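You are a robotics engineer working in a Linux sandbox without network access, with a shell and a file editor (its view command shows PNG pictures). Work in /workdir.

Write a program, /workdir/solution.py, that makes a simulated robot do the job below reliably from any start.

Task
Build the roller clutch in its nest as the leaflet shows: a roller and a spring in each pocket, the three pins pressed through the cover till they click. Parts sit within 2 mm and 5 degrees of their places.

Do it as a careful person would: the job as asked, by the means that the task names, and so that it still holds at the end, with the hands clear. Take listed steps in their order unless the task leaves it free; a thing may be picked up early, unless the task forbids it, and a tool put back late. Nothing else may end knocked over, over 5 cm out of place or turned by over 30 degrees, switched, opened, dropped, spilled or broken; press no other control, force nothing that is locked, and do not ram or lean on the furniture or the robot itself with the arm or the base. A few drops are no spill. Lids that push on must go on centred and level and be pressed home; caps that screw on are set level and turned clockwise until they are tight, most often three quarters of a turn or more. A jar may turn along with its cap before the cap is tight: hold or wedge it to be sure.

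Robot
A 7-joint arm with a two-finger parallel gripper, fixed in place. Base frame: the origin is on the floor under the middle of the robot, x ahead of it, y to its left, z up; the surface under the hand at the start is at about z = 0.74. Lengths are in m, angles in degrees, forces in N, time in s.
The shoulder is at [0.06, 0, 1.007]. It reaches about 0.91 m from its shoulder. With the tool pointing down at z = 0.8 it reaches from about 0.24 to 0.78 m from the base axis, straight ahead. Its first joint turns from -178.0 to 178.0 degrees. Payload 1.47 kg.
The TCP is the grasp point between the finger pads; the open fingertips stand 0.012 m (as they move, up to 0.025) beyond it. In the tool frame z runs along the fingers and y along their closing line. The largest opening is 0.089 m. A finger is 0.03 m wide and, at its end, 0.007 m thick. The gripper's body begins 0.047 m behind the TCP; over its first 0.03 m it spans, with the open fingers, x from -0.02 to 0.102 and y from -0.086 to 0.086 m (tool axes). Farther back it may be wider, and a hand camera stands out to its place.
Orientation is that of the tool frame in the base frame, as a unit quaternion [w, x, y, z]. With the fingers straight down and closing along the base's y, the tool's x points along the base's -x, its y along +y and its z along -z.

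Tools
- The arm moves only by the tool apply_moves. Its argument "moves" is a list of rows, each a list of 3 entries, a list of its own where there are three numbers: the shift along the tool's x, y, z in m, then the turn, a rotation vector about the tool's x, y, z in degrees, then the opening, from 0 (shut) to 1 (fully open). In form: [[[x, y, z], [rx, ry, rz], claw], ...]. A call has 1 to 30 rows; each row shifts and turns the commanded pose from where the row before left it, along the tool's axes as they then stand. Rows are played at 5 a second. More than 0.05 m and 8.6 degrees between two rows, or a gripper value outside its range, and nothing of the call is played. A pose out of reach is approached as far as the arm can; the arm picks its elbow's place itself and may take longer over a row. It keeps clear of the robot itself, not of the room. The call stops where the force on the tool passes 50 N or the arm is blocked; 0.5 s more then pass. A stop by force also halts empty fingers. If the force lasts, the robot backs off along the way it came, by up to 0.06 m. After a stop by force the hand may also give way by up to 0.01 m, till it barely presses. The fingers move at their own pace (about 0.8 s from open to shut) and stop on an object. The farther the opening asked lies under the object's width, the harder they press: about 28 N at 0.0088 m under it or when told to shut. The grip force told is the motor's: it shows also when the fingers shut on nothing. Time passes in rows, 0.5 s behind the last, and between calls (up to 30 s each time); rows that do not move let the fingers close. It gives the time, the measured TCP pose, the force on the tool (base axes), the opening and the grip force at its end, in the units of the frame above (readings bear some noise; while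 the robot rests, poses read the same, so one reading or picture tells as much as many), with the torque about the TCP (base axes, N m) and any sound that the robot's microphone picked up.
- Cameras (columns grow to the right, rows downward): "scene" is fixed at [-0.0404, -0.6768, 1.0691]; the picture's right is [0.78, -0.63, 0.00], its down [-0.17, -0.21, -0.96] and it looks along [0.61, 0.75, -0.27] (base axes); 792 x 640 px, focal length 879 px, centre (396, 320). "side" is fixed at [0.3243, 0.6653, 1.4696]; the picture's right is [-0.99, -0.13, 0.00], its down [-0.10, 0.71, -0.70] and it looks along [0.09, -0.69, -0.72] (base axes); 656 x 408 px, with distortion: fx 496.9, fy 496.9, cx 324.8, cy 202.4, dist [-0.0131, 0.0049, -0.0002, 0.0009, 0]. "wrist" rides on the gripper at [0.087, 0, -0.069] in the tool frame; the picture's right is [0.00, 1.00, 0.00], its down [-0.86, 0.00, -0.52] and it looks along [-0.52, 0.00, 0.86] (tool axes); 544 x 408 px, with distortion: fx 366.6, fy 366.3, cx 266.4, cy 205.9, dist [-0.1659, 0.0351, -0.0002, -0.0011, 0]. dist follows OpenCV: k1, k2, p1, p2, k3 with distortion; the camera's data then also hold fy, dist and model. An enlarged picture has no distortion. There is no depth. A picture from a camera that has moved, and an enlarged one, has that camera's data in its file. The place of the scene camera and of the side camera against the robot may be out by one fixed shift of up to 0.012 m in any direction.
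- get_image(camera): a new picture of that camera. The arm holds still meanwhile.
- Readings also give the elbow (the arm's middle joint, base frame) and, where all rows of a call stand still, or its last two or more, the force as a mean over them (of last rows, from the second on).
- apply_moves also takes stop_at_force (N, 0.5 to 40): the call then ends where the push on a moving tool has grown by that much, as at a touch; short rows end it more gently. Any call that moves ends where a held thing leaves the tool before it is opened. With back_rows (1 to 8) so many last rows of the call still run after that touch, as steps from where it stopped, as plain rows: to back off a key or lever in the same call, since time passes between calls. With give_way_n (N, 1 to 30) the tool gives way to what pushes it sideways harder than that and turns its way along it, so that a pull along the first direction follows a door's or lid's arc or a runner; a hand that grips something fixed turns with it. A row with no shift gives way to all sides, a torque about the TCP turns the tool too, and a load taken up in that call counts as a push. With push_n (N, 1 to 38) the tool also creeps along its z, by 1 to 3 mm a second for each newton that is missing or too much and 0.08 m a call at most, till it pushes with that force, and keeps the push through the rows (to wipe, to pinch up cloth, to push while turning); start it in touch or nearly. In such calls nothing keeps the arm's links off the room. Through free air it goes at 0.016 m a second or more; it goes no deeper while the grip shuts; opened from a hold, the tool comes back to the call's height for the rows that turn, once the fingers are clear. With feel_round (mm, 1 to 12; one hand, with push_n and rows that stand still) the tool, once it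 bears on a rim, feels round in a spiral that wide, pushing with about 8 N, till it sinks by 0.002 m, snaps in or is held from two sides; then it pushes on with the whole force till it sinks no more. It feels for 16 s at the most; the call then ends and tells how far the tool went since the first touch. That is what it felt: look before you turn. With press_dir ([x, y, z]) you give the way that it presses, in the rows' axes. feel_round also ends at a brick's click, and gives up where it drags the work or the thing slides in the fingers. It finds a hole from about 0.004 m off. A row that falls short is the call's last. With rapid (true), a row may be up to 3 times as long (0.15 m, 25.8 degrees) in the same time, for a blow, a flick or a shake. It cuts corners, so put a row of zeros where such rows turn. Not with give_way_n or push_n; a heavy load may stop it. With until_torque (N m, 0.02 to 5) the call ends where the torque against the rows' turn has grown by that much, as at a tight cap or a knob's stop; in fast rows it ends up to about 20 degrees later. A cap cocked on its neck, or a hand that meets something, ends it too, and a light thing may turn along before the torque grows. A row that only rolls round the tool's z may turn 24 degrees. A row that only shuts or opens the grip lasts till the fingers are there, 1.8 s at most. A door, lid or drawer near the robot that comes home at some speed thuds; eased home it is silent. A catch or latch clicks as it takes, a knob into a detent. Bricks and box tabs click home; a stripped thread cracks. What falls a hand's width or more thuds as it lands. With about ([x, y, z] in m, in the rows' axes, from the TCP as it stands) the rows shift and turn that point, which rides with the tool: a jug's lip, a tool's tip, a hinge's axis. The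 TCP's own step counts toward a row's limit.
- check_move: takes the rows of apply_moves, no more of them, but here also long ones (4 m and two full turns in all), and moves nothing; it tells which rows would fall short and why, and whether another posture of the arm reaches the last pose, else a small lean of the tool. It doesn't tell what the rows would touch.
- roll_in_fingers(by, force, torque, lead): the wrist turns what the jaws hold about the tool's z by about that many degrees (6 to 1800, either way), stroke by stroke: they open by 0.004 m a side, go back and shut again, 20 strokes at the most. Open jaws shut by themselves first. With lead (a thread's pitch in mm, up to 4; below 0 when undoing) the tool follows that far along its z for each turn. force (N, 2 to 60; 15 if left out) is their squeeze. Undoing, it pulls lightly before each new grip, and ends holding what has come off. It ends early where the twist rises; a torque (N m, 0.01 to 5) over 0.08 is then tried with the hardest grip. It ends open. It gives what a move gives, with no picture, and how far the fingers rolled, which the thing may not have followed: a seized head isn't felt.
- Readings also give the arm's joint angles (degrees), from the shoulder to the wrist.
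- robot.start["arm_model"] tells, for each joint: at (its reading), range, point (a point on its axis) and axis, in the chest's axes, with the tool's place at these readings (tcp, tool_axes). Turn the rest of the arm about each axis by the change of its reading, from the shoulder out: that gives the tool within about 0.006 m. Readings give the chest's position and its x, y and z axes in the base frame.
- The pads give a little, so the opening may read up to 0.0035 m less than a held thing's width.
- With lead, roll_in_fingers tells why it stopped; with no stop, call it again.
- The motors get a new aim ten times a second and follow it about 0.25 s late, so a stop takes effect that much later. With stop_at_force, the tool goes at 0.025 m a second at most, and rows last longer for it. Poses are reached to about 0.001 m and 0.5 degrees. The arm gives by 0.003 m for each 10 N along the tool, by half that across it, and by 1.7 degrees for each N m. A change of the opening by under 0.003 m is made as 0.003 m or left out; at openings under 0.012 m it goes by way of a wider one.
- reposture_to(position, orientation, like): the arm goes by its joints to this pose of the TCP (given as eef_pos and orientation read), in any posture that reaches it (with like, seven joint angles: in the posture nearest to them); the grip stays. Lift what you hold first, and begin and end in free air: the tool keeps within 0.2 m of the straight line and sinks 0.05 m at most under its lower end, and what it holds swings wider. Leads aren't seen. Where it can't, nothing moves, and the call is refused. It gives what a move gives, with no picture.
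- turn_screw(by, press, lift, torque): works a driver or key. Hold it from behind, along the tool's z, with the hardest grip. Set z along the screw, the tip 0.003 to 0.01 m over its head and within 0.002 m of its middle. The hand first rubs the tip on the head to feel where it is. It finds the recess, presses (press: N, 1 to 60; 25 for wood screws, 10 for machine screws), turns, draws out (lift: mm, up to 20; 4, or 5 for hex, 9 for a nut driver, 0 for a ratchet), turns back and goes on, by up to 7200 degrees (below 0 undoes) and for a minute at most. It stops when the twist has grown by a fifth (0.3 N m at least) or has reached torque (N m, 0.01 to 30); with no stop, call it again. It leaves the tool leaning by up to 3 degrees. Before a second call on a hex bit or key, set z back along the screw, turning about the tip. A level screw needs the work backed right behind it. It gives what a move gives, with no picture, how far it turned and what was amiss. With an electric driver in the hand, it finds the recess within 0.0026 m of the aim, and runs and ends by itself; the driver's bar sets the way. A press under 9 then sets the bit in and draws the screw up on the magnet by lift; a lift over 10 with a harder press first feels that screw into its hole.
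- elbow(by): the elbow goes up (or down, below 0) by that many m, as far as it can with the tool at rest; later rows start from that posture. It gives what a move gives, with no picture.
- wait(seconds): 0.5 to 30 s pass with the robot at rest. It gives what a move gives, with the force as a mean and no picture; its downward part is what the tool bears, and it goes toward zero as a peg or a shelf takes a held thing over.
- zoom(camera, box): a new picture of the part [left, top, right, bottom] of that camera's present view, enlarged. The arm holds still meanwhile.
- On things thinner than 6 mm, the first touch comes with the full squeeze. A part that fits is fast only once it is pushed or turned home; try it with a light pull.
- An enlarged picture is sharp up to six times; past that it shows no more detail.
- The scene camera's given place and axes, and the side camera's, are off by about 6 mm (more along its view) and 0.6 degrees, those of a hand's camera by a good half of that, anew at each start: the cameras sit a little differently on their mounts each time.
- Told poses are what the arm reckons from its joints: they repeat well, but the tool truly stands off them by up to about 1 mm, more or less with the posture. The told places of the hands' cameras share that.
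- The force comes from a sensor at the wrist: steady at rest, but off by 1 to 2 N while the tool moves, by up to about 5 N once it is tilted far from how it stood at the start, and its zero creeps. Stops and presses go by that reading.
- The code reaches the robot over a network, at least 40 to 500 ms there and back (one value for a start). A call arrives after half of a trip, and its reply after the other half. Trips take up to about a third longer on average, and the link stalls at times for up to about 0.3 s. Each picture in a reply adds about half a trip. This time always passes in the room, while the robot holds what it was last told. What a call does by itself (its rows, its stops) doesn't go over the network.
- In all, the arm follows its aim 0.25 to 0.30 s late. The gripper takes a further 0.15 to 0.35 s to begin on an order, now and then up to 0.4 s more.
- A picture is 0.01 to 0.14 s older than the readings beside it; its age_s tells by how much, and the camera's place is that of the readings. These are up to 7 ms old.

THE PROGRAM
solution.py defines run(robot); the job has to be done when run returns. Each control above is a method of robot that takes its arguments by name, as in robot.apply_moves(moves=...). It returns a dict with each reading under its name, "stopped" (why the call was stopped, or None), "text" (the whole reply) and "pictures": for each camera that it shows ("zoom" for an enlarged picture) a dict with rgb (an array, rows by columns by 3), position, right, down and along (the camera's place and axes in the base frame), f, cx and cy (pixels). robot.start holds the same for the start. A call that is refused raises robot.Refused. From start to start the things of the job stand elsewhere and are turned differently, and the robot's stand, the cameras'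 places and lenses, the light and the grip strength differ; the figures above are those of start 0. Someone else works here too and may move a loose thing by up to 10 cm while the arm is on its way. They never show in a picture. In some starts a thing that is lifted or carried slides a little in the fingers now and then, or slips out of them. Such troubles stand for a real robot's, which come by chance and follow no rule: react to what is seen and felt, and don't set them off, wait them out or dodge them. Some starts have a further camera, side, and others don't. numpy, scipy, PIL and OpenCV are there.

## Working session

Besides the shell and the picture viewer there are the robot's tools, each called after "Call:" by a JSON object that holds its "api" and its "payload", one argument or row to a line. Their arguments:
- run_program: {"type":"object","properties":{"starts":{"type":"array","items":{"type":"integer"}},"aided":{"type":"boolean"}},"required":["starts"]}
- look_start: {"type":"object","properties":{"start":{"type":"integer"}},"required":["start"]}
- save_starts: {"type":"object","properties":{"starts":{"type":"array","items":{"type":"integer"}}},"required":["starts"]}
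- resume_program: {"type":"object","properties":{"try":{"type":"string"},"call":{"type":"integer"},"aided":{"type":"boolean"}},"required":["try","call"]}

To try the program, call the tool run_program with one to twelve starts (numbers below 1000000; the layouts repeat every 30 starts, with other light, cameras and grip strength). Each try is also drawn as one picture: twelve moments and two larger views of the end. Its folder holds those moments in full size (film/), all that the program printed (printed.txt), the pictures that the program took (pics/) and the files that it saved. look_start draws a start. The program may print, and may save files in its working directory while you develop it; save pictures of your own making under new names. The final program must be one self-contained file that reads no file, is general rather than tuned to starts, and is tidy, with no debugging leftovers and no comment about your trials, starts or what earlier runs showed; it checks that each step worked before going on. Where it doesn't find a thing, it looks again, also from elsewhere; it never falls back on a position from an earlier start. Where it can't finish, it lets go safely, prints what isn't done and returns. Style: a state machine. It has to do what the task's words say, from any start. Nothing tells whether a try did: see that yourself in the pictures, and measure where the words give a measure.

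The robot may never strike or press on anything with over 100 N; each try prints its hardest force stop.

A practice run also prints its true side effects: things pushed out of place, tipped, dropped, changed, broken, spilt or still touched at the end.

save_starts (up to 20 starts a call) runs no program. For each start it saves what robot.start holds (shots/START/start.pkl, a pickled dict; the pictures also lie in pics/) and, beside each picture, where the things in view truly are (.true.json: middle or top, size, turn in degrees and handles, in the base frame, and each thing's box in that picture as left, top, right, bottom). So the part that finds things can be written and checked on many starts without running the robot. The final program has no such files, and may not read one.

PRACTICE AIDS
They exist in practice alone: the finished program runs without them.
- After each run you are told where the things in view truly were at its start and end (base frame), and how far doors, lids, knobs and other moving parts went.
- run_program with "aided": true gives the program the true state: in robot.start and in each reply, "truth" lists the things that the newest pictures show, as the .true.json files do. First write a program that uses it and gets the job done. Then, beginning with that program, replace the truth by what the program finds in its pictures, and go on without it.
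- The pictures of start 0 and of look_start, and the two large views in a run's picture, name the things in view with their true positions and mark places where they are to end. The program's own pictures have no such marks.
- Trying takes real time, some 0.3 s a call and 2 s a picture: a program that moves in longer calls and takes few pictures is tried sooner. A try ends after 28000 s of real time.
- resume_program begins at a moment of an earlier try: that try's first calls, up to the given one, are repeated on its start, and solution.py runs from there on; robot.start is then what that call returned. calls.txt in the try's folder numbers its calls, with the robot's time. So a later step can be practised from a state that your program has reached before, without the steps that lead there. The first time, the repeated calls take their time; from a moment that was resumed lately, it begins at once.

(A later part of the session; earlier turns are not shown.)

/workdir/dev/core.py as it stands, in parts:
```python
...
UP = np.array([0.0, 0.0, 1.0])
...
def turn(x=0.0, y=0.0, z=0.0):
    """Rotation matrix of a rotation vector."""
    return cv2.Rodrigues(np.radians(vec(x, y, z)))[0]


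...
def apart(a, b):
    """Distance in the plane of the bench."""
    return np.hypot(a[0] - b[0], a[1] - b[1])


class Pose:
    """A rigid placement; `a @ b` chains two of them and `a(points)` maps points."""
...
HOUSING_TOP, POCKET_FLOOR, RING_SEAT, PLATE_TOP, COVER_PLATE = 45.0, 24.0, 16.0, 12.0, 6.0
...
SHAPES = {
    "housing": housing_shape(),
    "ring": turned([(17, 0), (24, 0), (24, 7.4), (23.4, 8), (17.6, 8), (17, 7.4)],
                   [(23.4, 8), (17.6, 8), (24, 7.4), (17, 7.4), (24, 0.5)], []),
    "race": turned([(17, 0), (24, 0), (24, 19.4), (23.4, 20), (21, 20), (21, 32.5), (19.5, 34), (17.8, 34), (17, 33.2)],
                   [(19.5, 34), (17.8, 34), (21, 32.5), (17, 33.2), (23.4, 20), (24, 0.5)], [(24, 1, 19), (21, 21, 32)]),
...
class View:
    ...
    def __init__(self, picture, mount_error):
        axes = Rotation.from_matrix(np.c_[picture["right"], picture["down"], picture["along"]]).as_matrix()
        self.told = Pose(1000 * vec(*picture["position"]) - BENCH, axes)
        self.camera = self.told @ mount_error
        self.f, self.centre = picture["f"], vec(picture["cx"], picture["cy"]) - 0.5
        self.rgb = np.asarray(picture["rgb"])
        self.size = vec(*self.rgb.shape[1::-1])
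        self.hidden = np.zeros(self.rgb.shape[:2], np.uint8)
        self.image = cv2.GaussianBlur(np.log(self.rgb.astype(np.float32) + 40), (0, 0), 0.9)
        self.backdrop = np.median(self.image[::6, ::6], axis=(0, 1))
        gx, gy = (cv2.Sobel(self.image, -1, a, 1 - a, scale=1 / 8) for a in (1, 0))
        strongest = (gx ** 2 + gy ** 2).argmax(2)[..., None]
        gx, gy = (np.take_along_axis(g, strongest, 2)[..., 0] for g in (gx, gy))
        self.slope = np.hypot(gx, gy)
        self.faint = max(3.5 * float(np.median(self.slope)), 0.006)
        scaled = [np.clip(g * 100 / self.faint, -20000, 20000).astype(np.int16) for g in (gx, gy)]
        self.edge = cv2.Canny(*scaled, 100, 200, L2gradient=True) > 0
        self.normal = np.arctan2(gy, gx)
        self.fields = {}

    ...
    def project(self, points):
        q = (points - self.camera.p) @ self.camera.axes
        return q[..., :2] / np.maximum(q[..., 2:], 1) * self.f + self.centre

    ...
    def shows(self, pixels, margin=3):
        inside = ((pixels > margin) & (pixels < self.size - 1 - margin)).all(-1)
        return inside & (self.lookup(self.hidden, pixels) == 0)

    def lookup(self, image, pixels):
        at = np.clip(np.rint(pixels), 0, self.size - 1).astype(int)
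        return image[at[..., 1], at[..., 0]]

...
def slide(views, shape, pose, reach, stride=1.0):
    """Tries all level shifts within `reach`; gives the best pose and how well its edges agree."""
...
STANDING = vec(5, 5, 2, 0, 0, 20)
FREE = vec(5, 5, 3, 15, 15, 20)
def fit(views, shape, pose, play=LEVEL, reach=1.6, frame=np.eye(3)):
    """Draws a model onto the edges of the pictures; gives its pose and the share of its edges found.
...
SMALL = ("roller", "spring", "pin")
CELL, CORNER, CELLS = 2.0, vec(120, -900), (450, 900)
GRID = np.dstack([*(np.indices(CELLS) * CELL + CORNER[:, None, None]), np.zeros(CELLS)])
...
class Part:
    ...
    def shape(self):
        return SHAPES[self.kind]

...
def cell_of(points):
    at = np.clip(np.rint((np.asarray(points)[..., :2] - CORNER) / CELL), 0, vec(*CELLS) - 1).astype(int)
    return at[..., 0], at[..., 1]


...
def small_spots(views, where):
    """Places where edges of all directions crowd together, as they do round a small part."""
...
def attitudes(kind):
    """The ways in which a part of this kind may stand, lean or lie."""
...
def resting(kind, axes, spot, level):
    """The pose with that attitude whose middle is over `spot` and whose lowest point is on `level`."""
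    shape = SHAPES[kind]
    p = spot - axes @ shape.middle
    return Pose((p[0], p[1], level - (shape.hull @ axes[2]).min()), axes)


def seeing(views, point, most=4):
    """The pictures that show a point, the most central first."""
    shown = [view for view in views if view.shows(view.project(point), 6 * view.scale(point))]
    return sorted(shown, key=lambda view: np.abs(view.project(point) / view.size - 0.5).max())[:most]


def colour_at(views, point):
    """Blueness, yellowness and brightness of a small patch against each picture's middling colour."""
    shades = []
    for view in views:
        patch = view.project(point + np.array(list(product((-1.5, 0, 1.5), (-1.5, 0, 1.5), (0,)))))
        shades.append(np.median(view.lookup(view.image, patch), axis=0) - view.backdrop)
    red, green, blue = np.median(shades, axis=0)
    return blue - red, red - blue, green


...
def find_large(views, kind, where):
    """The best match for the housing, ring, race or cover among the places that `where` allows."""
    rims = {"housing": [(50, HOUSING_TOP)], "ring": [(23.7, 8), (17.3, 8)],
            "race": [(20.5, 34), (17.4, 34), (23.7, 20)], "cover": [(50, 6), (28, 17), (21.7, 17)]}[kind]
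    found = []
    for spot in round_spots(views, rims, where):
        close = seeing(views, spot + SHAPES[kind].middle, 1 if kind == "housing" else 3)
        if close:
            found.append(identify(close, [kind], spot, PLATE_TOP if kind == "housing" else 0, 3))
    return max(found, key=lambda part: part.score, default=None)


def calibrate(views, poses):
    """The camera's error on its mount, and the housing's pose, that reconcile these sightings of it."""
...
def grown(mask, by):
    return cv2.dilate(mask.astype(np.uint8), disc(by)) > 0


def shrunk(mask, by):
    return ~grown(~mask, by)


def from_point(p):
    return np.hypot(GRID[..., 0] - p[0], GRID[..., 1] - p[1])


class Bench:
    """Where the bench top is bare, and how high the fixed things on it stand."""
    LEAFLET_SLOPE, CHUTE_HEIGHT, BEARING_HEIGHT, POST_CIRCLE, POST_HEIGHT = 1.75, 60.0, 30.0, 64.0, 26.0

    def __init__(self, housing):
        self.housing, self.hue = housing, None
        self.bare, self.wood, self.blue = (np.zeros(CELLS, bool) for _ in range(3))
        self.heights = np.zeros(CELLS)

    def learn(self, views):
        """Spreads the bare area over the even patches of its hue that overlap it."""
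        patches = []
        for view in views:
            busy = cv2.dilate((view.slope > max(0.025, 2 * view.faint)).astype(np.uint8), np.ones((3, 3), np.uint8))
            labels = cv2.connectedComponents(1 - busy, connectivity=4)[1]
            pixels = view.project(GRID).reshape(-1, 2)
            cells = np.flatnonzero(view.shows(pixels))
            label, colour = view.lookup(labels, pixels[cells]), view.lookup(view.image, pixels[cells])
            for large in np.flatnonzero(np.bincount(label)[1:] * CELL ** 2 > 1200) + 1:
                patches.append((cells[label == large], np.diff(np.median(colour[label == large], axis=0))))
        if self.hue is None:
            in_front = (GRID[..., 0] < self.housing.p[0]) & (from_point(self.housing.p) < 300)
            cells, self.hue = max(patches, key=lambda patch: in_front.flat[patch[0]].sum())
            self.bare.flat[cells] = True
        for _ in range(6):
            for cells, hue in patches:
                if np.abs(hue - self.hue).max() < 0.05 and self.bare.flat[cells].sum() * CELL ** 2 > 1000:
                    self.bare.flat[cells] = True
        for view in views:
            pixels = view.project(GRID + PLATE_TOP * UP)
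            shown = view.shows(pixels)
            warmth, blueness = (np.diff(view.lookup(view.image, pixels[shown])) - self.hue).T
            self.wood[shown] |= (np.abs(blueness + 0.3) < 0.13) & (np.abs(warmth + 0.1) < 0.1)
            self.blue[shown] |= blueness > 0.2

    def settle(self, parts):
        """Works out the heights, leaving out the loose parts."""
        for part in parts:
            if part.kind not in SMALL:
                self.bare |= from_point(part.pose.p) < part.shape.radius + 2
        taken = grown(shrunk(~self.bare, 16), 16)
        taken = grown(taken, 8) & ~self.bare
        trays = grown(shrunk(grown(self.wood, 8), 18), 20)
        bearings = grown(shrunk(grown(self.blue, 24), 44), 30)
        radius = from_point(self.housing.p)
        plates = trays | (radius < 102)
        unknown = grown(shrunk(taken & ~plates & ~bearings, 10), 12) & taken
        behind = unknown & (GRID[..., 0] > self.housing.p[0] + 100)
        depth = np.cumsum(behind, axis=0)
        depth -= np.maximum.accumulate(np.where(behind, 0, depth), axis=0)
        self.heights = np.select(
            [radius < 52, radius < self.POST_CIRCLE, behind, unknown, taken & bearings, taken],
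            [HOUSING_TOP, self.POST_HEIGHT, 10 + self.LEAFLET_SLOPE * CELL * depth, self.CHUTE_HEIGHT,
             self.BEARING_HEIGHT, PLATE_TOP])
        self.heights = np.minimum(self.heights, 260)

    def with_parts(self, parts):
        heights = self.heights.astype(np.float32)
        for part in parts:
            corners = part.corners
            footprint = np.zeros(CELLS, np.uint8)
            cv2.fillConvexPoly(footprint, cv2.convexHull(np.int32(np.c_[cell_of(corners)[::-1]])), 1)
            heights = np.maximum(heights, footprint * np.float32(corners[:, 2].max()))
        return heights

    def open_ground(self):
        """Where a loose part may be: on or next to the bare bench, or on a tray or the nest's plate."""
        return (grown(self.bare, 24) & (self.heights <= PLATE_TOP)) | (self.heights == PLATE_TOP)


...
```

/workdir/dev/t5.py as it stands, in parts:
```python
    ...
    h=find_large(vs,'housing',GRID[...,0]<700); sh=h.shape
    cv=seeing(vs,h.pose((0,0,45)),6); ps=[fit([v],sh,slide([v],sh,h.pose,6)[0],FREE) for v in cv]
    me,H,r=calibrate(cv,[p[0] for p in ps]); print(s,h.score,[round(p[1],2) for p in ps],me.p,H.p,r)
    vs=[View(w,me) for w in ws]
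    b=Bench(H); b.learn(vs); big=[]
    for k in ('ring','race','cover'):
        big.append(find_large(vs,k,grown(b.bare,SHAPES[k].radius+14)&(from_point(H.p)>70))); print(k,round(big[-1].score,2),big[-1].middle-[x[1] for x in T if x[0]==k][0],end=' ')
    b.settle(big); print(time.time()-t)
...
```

View /workdir/pics/a.png

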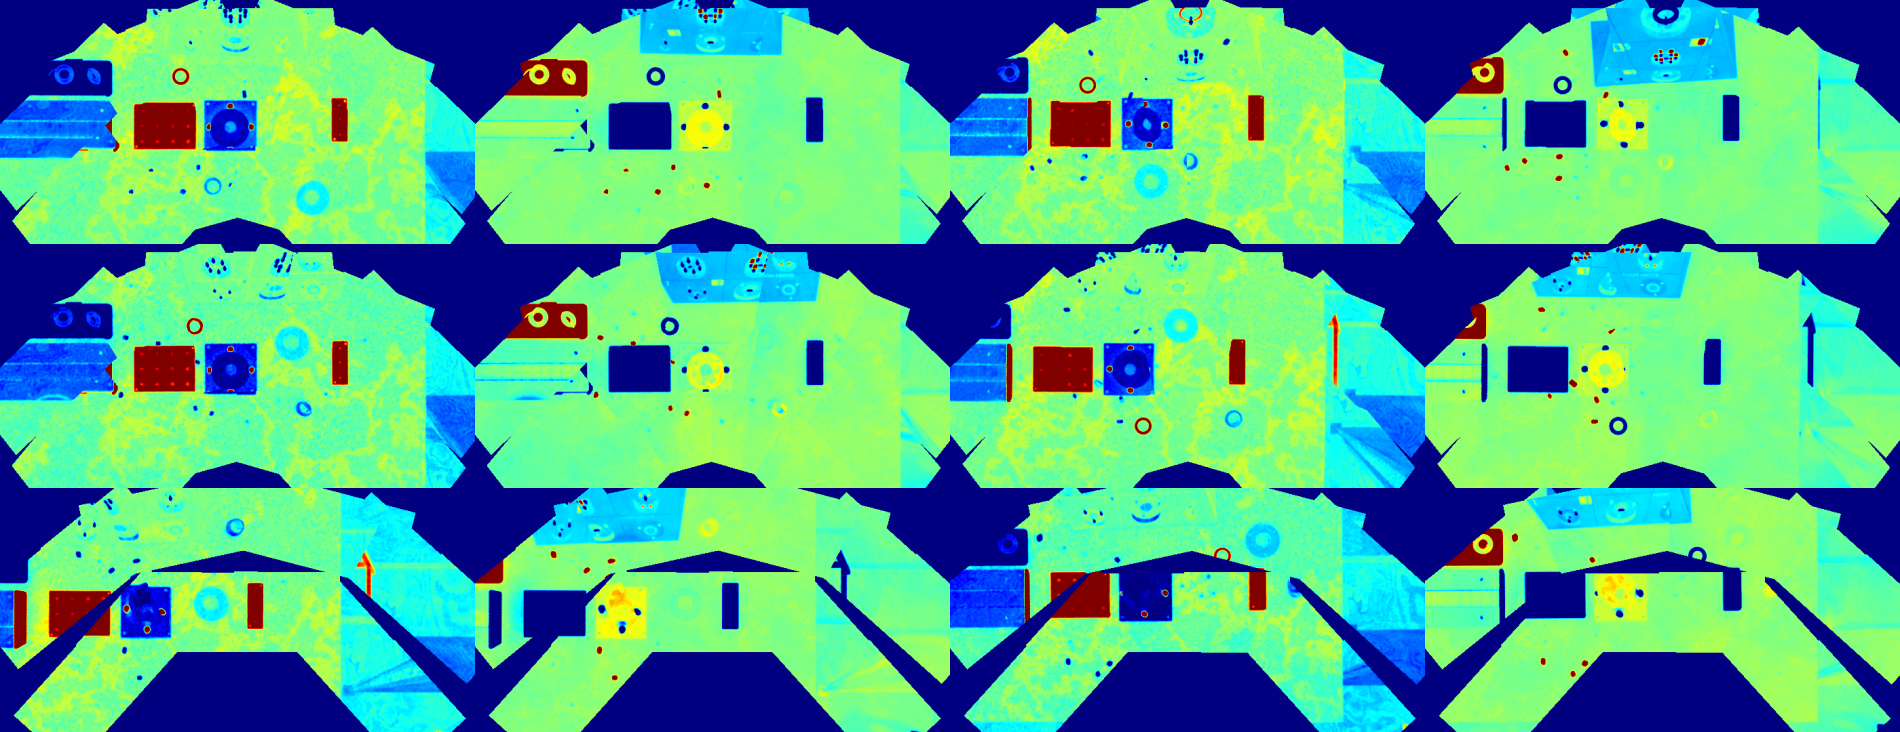

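```bash
cd /workdir && python3 - <<'E'
import re
def sub(f,a,b):
    s=open(f).read(); assert a in s,(f,a); open(f,'w').write(s.replace(a,b))
f='src/c_vision.py'
sub(f,"        self.backdrop = np.median(self.image[::6, ::6], axis=(0, 1))\n","""        red, green, blue = cv2.split(np.log(cv2.GaussianBlur(self.rgb.astype(np.float32), (0, 0), 2) + 3))
        self.hue, self.light = np.dstack([green - (red + blue) / 2, blue - red]), green
""")
f='src/e_find.py'
s=open(f).read()
i=s.index("def colour_at")
s=s[:i]+'''def colour_at(views, point, bench_hue):
    """Blueness and brightness (as log ratios) of a small patch, against those of the bench."""
    shades = []
    for view in views:
        patch = view.project(point + np.array(list(product((-1.5, 0, 1.5), (-1.5, 0, 1.5), (0,)))))
        shades.append((np.median(view.lookup(view.hue, patch)[:, 1]) - bench_hue[1],
                       np.median(view.lookup(view.light, patch)) - np.percentile(view.light[::8, ::8], 65)))
    return np.median(shades, axis=0)


def colour_suits(views, part, bench_hue):
    """Springs are blue, pins have a black head and rollers are grey."""
    blueness, brightness = colour_at(views, part.pose((0, 0, 20.5)) if part.kind == "pin" else part.middle, bench_hue)
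    if part.kind == "spring":
        return blueness > 0.35
    return abs(blueness) < 0.3 and (brightness < -0.5 if part.kind == "pin" else brightness > -0.9)


def identify(views, kinds, spot, level, reach, bench_hue=None):
    """The part, of one of these kinds, that best explains the pictures near a spot; None if none does."""
    trials = []
    for kind in kinds:
        stride = 1.5 if reach > 7 or kind not in SMALL else 1.0
        slid = [slide(views, SHAPES[kind], resting(kind, axes, spot, level), reach, stride) for axes in attitudes(kind)]
        for pose, _ in sorted(slid, key=lambda trial: -trial[1])[:3]:
            part = Part(kind, pose)
            if kind not in SMALL or colour_suits(views, part, bench_hue):
                part.pose, part.score = fit(views, part.shape, pose, STANDING if part.upright else FREE)
                trials.append(part)
    return max(trials, key=lambda part: part.score + 0.06 * part.upright, default=None)


'''
open(f,'w').write(s)
f='src/f_map.py'
s=open(f).read()
i=s.index("class Bench:")
s=s[:i]+'''class Bench:
    """Where the bench top is bare, and how high the fixed things on it stand."""
    LEAFLET_SLOPE, CHUTE_HEIGHT, BEARING_HEIGHT, POST_CIRCLE, POST_HEIGHT = 1.75, 60.0, 30.0, 64.0, 26.0

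    def __init__(self, housing, views):
        self.housing = housing
        self.hue = np.median(np.vstack([view.hue[::8, ::8].reshape(-1, 2) for view in views]), axis=0)
        self.zone = (np.abs(GRID[..., 1] - housing.p[1]) < 520) & (GRID[..., 0] > 230)
        self.bare, self.wood, self.blue = (np.zeros(CELLS, bool) for _ in range(3))
        self.heights = np.zeros(CELLS)

    def learn(self, views):
        """Sorts what the pictures show by its hue: bare bench, wooden trays, the blue bearing tray."""
        for view in views:
            greenness, blueness = cv2.split(cv2.blur(view.hue - self.hue, (5, 5)))
            even = (view.slope < max(0.03, 2.5 * view.faint)) & (view.rgb.max(2) < 254)
            bare = even & (np.abs(greenness) < 0.017) & (np.abs(blueness) < 0.04)
            bare = cv2.morphologyEx(bare.astype(np.uint8), cv2.MORPH_OPEN, np.ones((7, 7), np.uint8)) > 0
            for layer, mask, z in ((self.bare, bare, 0), (self.blue, blueness > 0.4, PLATE_TOP),
                                   (self.wood, (blueness < -0.25) & (blueness > -0.8), PLATE_TOP)):
                pixels = view.project(GRID + z * UP)
                layer |= view.shows(pixels) & view.lookup(mask, pixels)

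    def settle(self, parts):
        """Works out the heights, leaving out the loose parts."""
        for part in parts:
            if part.kind not in SMALL:
                self.bare |= from_point(part.pose.p) < part.shape.radius + 3
        labels = ndimage.label(shrunk(self.bare, 2))[0]
        bare = grown(labels == np.bincount(labels[labels > 0]).argmax(), 10) & self.bare
        taken = grown(shrunk(~bare, 16), 22) & ~bare
        trays = grown(shrunk(grown(self.wood, 8), 20), 22)
        bearings = grown(shrunk(grown(self.blue, 24), 44), 30)
        radius = from_point(self.housing.p)
        unknown = grown(shrunk(taken & ~trays & ~bearings & (radius > 102), 12), 16) & taken
        behind = unknown & (GRID[..., 0] > self.housing.p[0] + 100)
        depth = np.cumsum(behind, axis=0)
        depth -= np.maximum.accumulate(np.where(behind, 0, depth), axis=0)
        self.heights = np.select(
            [radius < 52, radius < self.POST_CIRCLE, behind, unknown, taken & bearings, taken],
            [HOUSING_TOP, self.POST_HEIGHT, np.minimum(13 + self.LEAFLET_SLOPE * CELL * depth, 240),
             self.CHUTE_HEIGHT, self.BEARING_HEIGHT, PLATE_TOP])

    def with_parts(self, parts):
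        heights = self.heights.astype(np.float32)
        for part in parts:
            corners = part.corners
            footprint = np.zeros(CELLS, np.uint8)
            cv2.fillConvexPoly(footprint, cv2.convexHull(np.int32(np.c_[cell_of(corners)[::-1]])), 1)
            heights = np.maximum(heights, footprint * np.float32(corners[:, 2].max()))
        return heights


def find_small(views, bench, larger):
    """All rollers, springs and pins that lie about, the likeliest first."""
    where = bench.zone & grown(bench.heights <= PLATE_TOP, 10)
    for part in larger:
        where &= from_point(part.pose.p) > part.shape.radius + 2
    on_bench, on_plate = grown(bench.heights == 0, 14), grown(bench.heights == PLATE_TOP, 2)
    found = []
    for spot in small_spots(views, where):
        close = seeing(views, spot + 12 * UP, 3)
        if not close:
            continue
        around = np.array([colour_at(close, spot + (x, y, 12), bench.hue) for x in (-6, 0, 6) for y in (-6, 0, 6)])
        kinds = ["spring"] if around[:, 0].max() > 0.35 else ["roller"] + ["pin"] * int(around[:, 1].min() < -0.5)
        for level, possible in ((0, on_bench), (PLATE_TOP, on_plate)):
            part = identify(close, kinds, spot, level, 9, bench.hue) if possible[cell_of(spot)] else None
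            if part and part.score > 0.2 and (bench.heights[cell_of(part.middle)] <= PLATE_TOP or level == 0):
                part.score -= 0.15 * (bench.heights[cell_of(part.middle)] > 0 and part.kind != "spring")
                found.append(part)
    distinct = []
    for part in sorted(found, key=lambda part: -part.score):
        if all(apart(part.middle, other.middle) > 11 for other in distinct):
            distinct.append(part)
    return distinct


'''
s=s.replace("identify(close, [kind], spot, PLATE_TOP if kind == \"housing\" else 0, 3)","identify(close, [kind], spot, PLATE_TOP if kind == \"housing\" else 0, 3)")
open(f,'w').write(s)
f='dev/t5.py'
sub(f,"b=Bench(H); b.learn(vs)","b=Bench(H,vs); b.learn(vs)")
sub(f,"grown(b.bare,SHAPES[k].radius+14)&","b.zone&grown(shrunk(b.bare,8),SHAPES[k].radius+22)&")
sub(f,"ps=[fit([v],sh,slide([v],sh,h.pose,6)[0],FREE) for v in cv]\n    me,H,r=calibrate(cv,[p[0] for p in ps]); print(s,h.score,[round(p[1],2) for p in ps],me.p,H.p,r)",
"""me=Pose(); H=h.pose
    ob=[]
    for x in T:
        if x[0] in ('ring','race','cover','spring','pin') and x[3]==0:
            for v in seeing(vs,x[1],4):
                q=identify([v],[x[0]],x[1],0,6,np.median(v.hue,axis=(0,1)))
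                if q and q.score>0.5: ob.append((v,v.project(q.middle),x[1]))
    def rs(z):
        o=[]
        for v,u,p in ob:
            v.camera=v.told@Pose(z[:3],turn(*z[3:])); o.append(v.project(p)-u)
        return np.r_[np.ravel(o),z[:3]/3,z[3:]/.3]
    z=least_squares(rs,np.zeros(6),loss='soft_l1').x; me=Pose(z[:3],turn(*z[3:])); print(s,z)""")
E
cat src/[a-f]_*.py > dev/core.py; rm -f pics/a.png; python3 dev/t5.py 0,1,2,7,21,11
```

```text
0 [ 0.47 -1.86  1.12  0.05 -0.11 -0.26]
ring 0.66 [ 0.03 -0.01 -0.94] race 0.61 [-0.3  -0.04 -0.07] cover 0.63 [ 0.5  -0.11 -0.61] 6.785297393798828
15.260630130767822 39
spr 0.71 t0 [spr 0 t0]; spr 0.65 t91 [spr 1 t90]; spr 0.63 t0 [spr 1 t0]; spr 0.61 t0 [spr 1 t0]; spr 0.57 t0 [spr 0 t0]; rol 0.57 t0 [rol 1 t0]; spr 0.55 t0 [spr 1 t0]; pin 0.51 t0 [pin 1 t0]; pin 0.50 t0 ?(658,-115); pin 0.48 t0 ?(698,34); spr 0.47 t90 ?(663,388); rol 0.43 t0 [rol 1 t0]; rol 0.39 t0 [rol 1 t0]; rol 0.38 t0 [rol 0 t0]; rol 0.37 t0 [rol 1 t0]; rol 0.36 t0 [rol 0 t0]; rol 0.27 t89 ?(503,-49); rol 0.26 t90 ?(901,213); rol 0.23 t94 ?(905,-210); rol 0.22 t88 ?(486,418); rol 0.22 t57 ?(496,469); rol 0.21 t90 ?(631,419)
1 [-2.65  2.55  1.72 -0.11 -0.03 -0.03]
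ring 0.69 [-0.54 -0.08 -0.18] race 0.69 [-0.46 -0.16 -0.56] cover 0.61 [ 0.12  0.37 -0.21] 6.107927560806274
15.914757013320923 41
spr 0.78 t0 [spr 0 t0]; spr 0.75 t0 [spr 0 t0]; spr 0.70 t0 [spr 0 t0]; spr 0.67 t0 [spr 0 t0]; pin 0.66 t0 ?(397,-7); spr 0.64 t0 [spr 0 t0]; pin 0.58 t0 ?(623,-271); spr 0.57 t0 [spr 0 t0]; pin 0.56 t0 [pin 1 t0]; rol 0.50 t0 [rol 1 t0]; rol 0.48 t0 [rol 0 t0]; rol 0.48 t0 [rol 1 t0]; rol 0.46 t0 [rol 1 t0]; rol 0.44 t0 [rol 1 t0]; spr 0.42 t93 ?(662,489); pin 0.32 t63 ?(879,262); rol 0.31 t81 ?(636,554); pin 0.31 t82 ?(501,205); rol 0.30 t89 ?(482,507); rol 0.30 t88 [rol 5 t90]; rol 0.29 t87 ?(504,55); rol 0.28 t92 ?(490,488)
2 [ 1.62 -0.24  0.94 -0.08  0.27  0.06]
ring 0.66 [ 0.01  0.39 -0.87] race 0.71 [ 0.09 -0.59 -0.81] cover 0.73 [-0.4  -0.22 -1.05] 5.756124496459961
13.801635026931763 36
spr 0.72 t0 [spr 0 t0]; spr 0.71 t0 [spr 0 t0]; spr 0.71 t0 [spr 0 t0]; spr 0.68 t0 [spr 1 t0]; spr 0.68 t0 [spr 0 t0]; pin 0.63 t0 [pin 0 t0]; spr 0.59 t91 [spr 1 t90]; pin 0.56 t0 ?(620,-44); rol 0.54 t0 [rol 0 t0]; pin 0.53 t0 ?(667,148); rol 0.52 t0 [rol 0 t0]; rol 0.51 t0 [rol 1 t0]; rol 0.50 t0 [rol 1 t0]; rol 0.49 t0 [rol 0 t0]; rol 0.41 t0 [rol 2 t0]; spr 0.38 t0 ?(755,535); rol 0.34 t49 ?(647,595); spr 0.32 t83 ?(668,536); rol 0.28 t84 ?(636,537); spr 0.26 t0 ?(639,306); rol 0.26 t63 ?(483,595); rol 0.23 t84 ?(487,538)
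7 [-0.21  3.09 -1.04  0.19 -0.32  0.31]
ring 0.65 [-0.3   0.15 -0.8 ] race 0.72 [-0.64  0.01  0.67] cover 0.56 [ 0.1   0.59 -0.85] 5.836092948913574
14.099010229110718 36
spr 0.79 t0 [spr 1 t0]; spr 0.78 t0 [spr 0 t0]; spr 0.78 t0 [spr 0 t0]; spr 0.77 t0 [spr 0 t0]; pin 0.66 t0 ?(657,-368); pin 0.65 t0 ?(500,-257); pin 0.64 t0 [pin 1 t0]; spr 0.63 t0 [spr 0 t0]; rol 0.54 t0 [rol 0 t0]; rol 0.54 t90 [rol 0 t90]; spr 0.53 t0 [spr 1 t0]; rol 0.51 t0 [rol 1 t0]; rol 0.48 t0 [rol 0 t0]; rol 0.44 t0 [rol 1 t0]; rol 0.41 t0 [rol 0 t0]; rol 0.30 t86 ?(501,-44); rol 0.29 t78 ?(781,-290); rol 0.29 t51 ?(653,-309); rol 0.26 t92 ?(503,90); rol 0.25 t97 ?(628,418); rol 0.23 t59 ?(489,413); rol 0.22 t94 ?(496,355)
21 [ 1.27 -0.25  0.28 -0.2  -0.01 -0.35]
ring 0.67 [-0.36 -0.03 -0.44] race 0.69 [ 0.34  0.26 -0.04] cover 0.63 [ 0.48 -0.22 -0.08] 5.295444965362549
13.265957832336426 36
spr 0.75 t0 [spr 0 t0]; spr 0.74 t0 [spr 0 t0]; spr 0.73 t0 [spr 1 t0]; spr 0.70 t89 [spr 1 t90]; spr 0.70 t0 [spr 0 t0]; spr 0.67 t0 [spr 0 t0]; pin 0.64 t0 ?(744,133); pin 0.60 t0 [pin 0 t0]; rol 0.58 t0 [rol 0 t0]; rol 0.56 t0 [rol 1 t0]; rol 0.54 t0 [rol 1 t0]; pin 0.53 t0 ?(681,102); rol 0.52 t0 [rol 1 t0]; rol 0.48 t0 [rol 0 t0]; rol 0.46 t0 [rol 1 t0]; spr 0.34 t0 ?(754,532); spr 0.33 t91 ?(667,524); rol 0.33 t83 ?(635,536); rol 0.30 t84 ?(481,536); rol 0.29 t51 ?(646,595); rol 0.28 t93 ?(498,92); rol 0.22 t93 ?(514,-161)
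11 [-0.1   1.18 -1.64 -0.01  0.    0.13]
ring 0.67 [-0.19  0.14  0.31] race 0.71 [ 0.08  0.19 -0.71] cover 0.55 [-0.06 -0.51 -0.52] 4.010552406311035
9.445988178253174 18
spr 0.75 t0 [spr 0 t0]; spr 0.73 t0 [spr 0 t0]; spr 0.72 t0 [spr 0 t0]; pin 0.60 t0 ?(369,-49); pin 0.54 t29 [pin 1 t30]; spr 0.54 t0 [spr 2 t0]; pin 0.53 t0 ?(593,-50); spr 0.52 t0 [spr 1 t0]; rol 0.52 t0 [rol 1 t0]; rol 0.50 t0 [rol 1 t0]; rol 0.44 t0 [rol 0 t0]; rol 0.40 t0 [rol 1 t0]; rol 0.17 t94 ?(503,150); rol 0.12 t89 ?(503,286); rol 0.12 t89 ?(637,154); rol 0.12 t93 ?(647,-113); rol 0.11 t90 ?(533,-83); pin 0.05 t88 ?(637,282)
```

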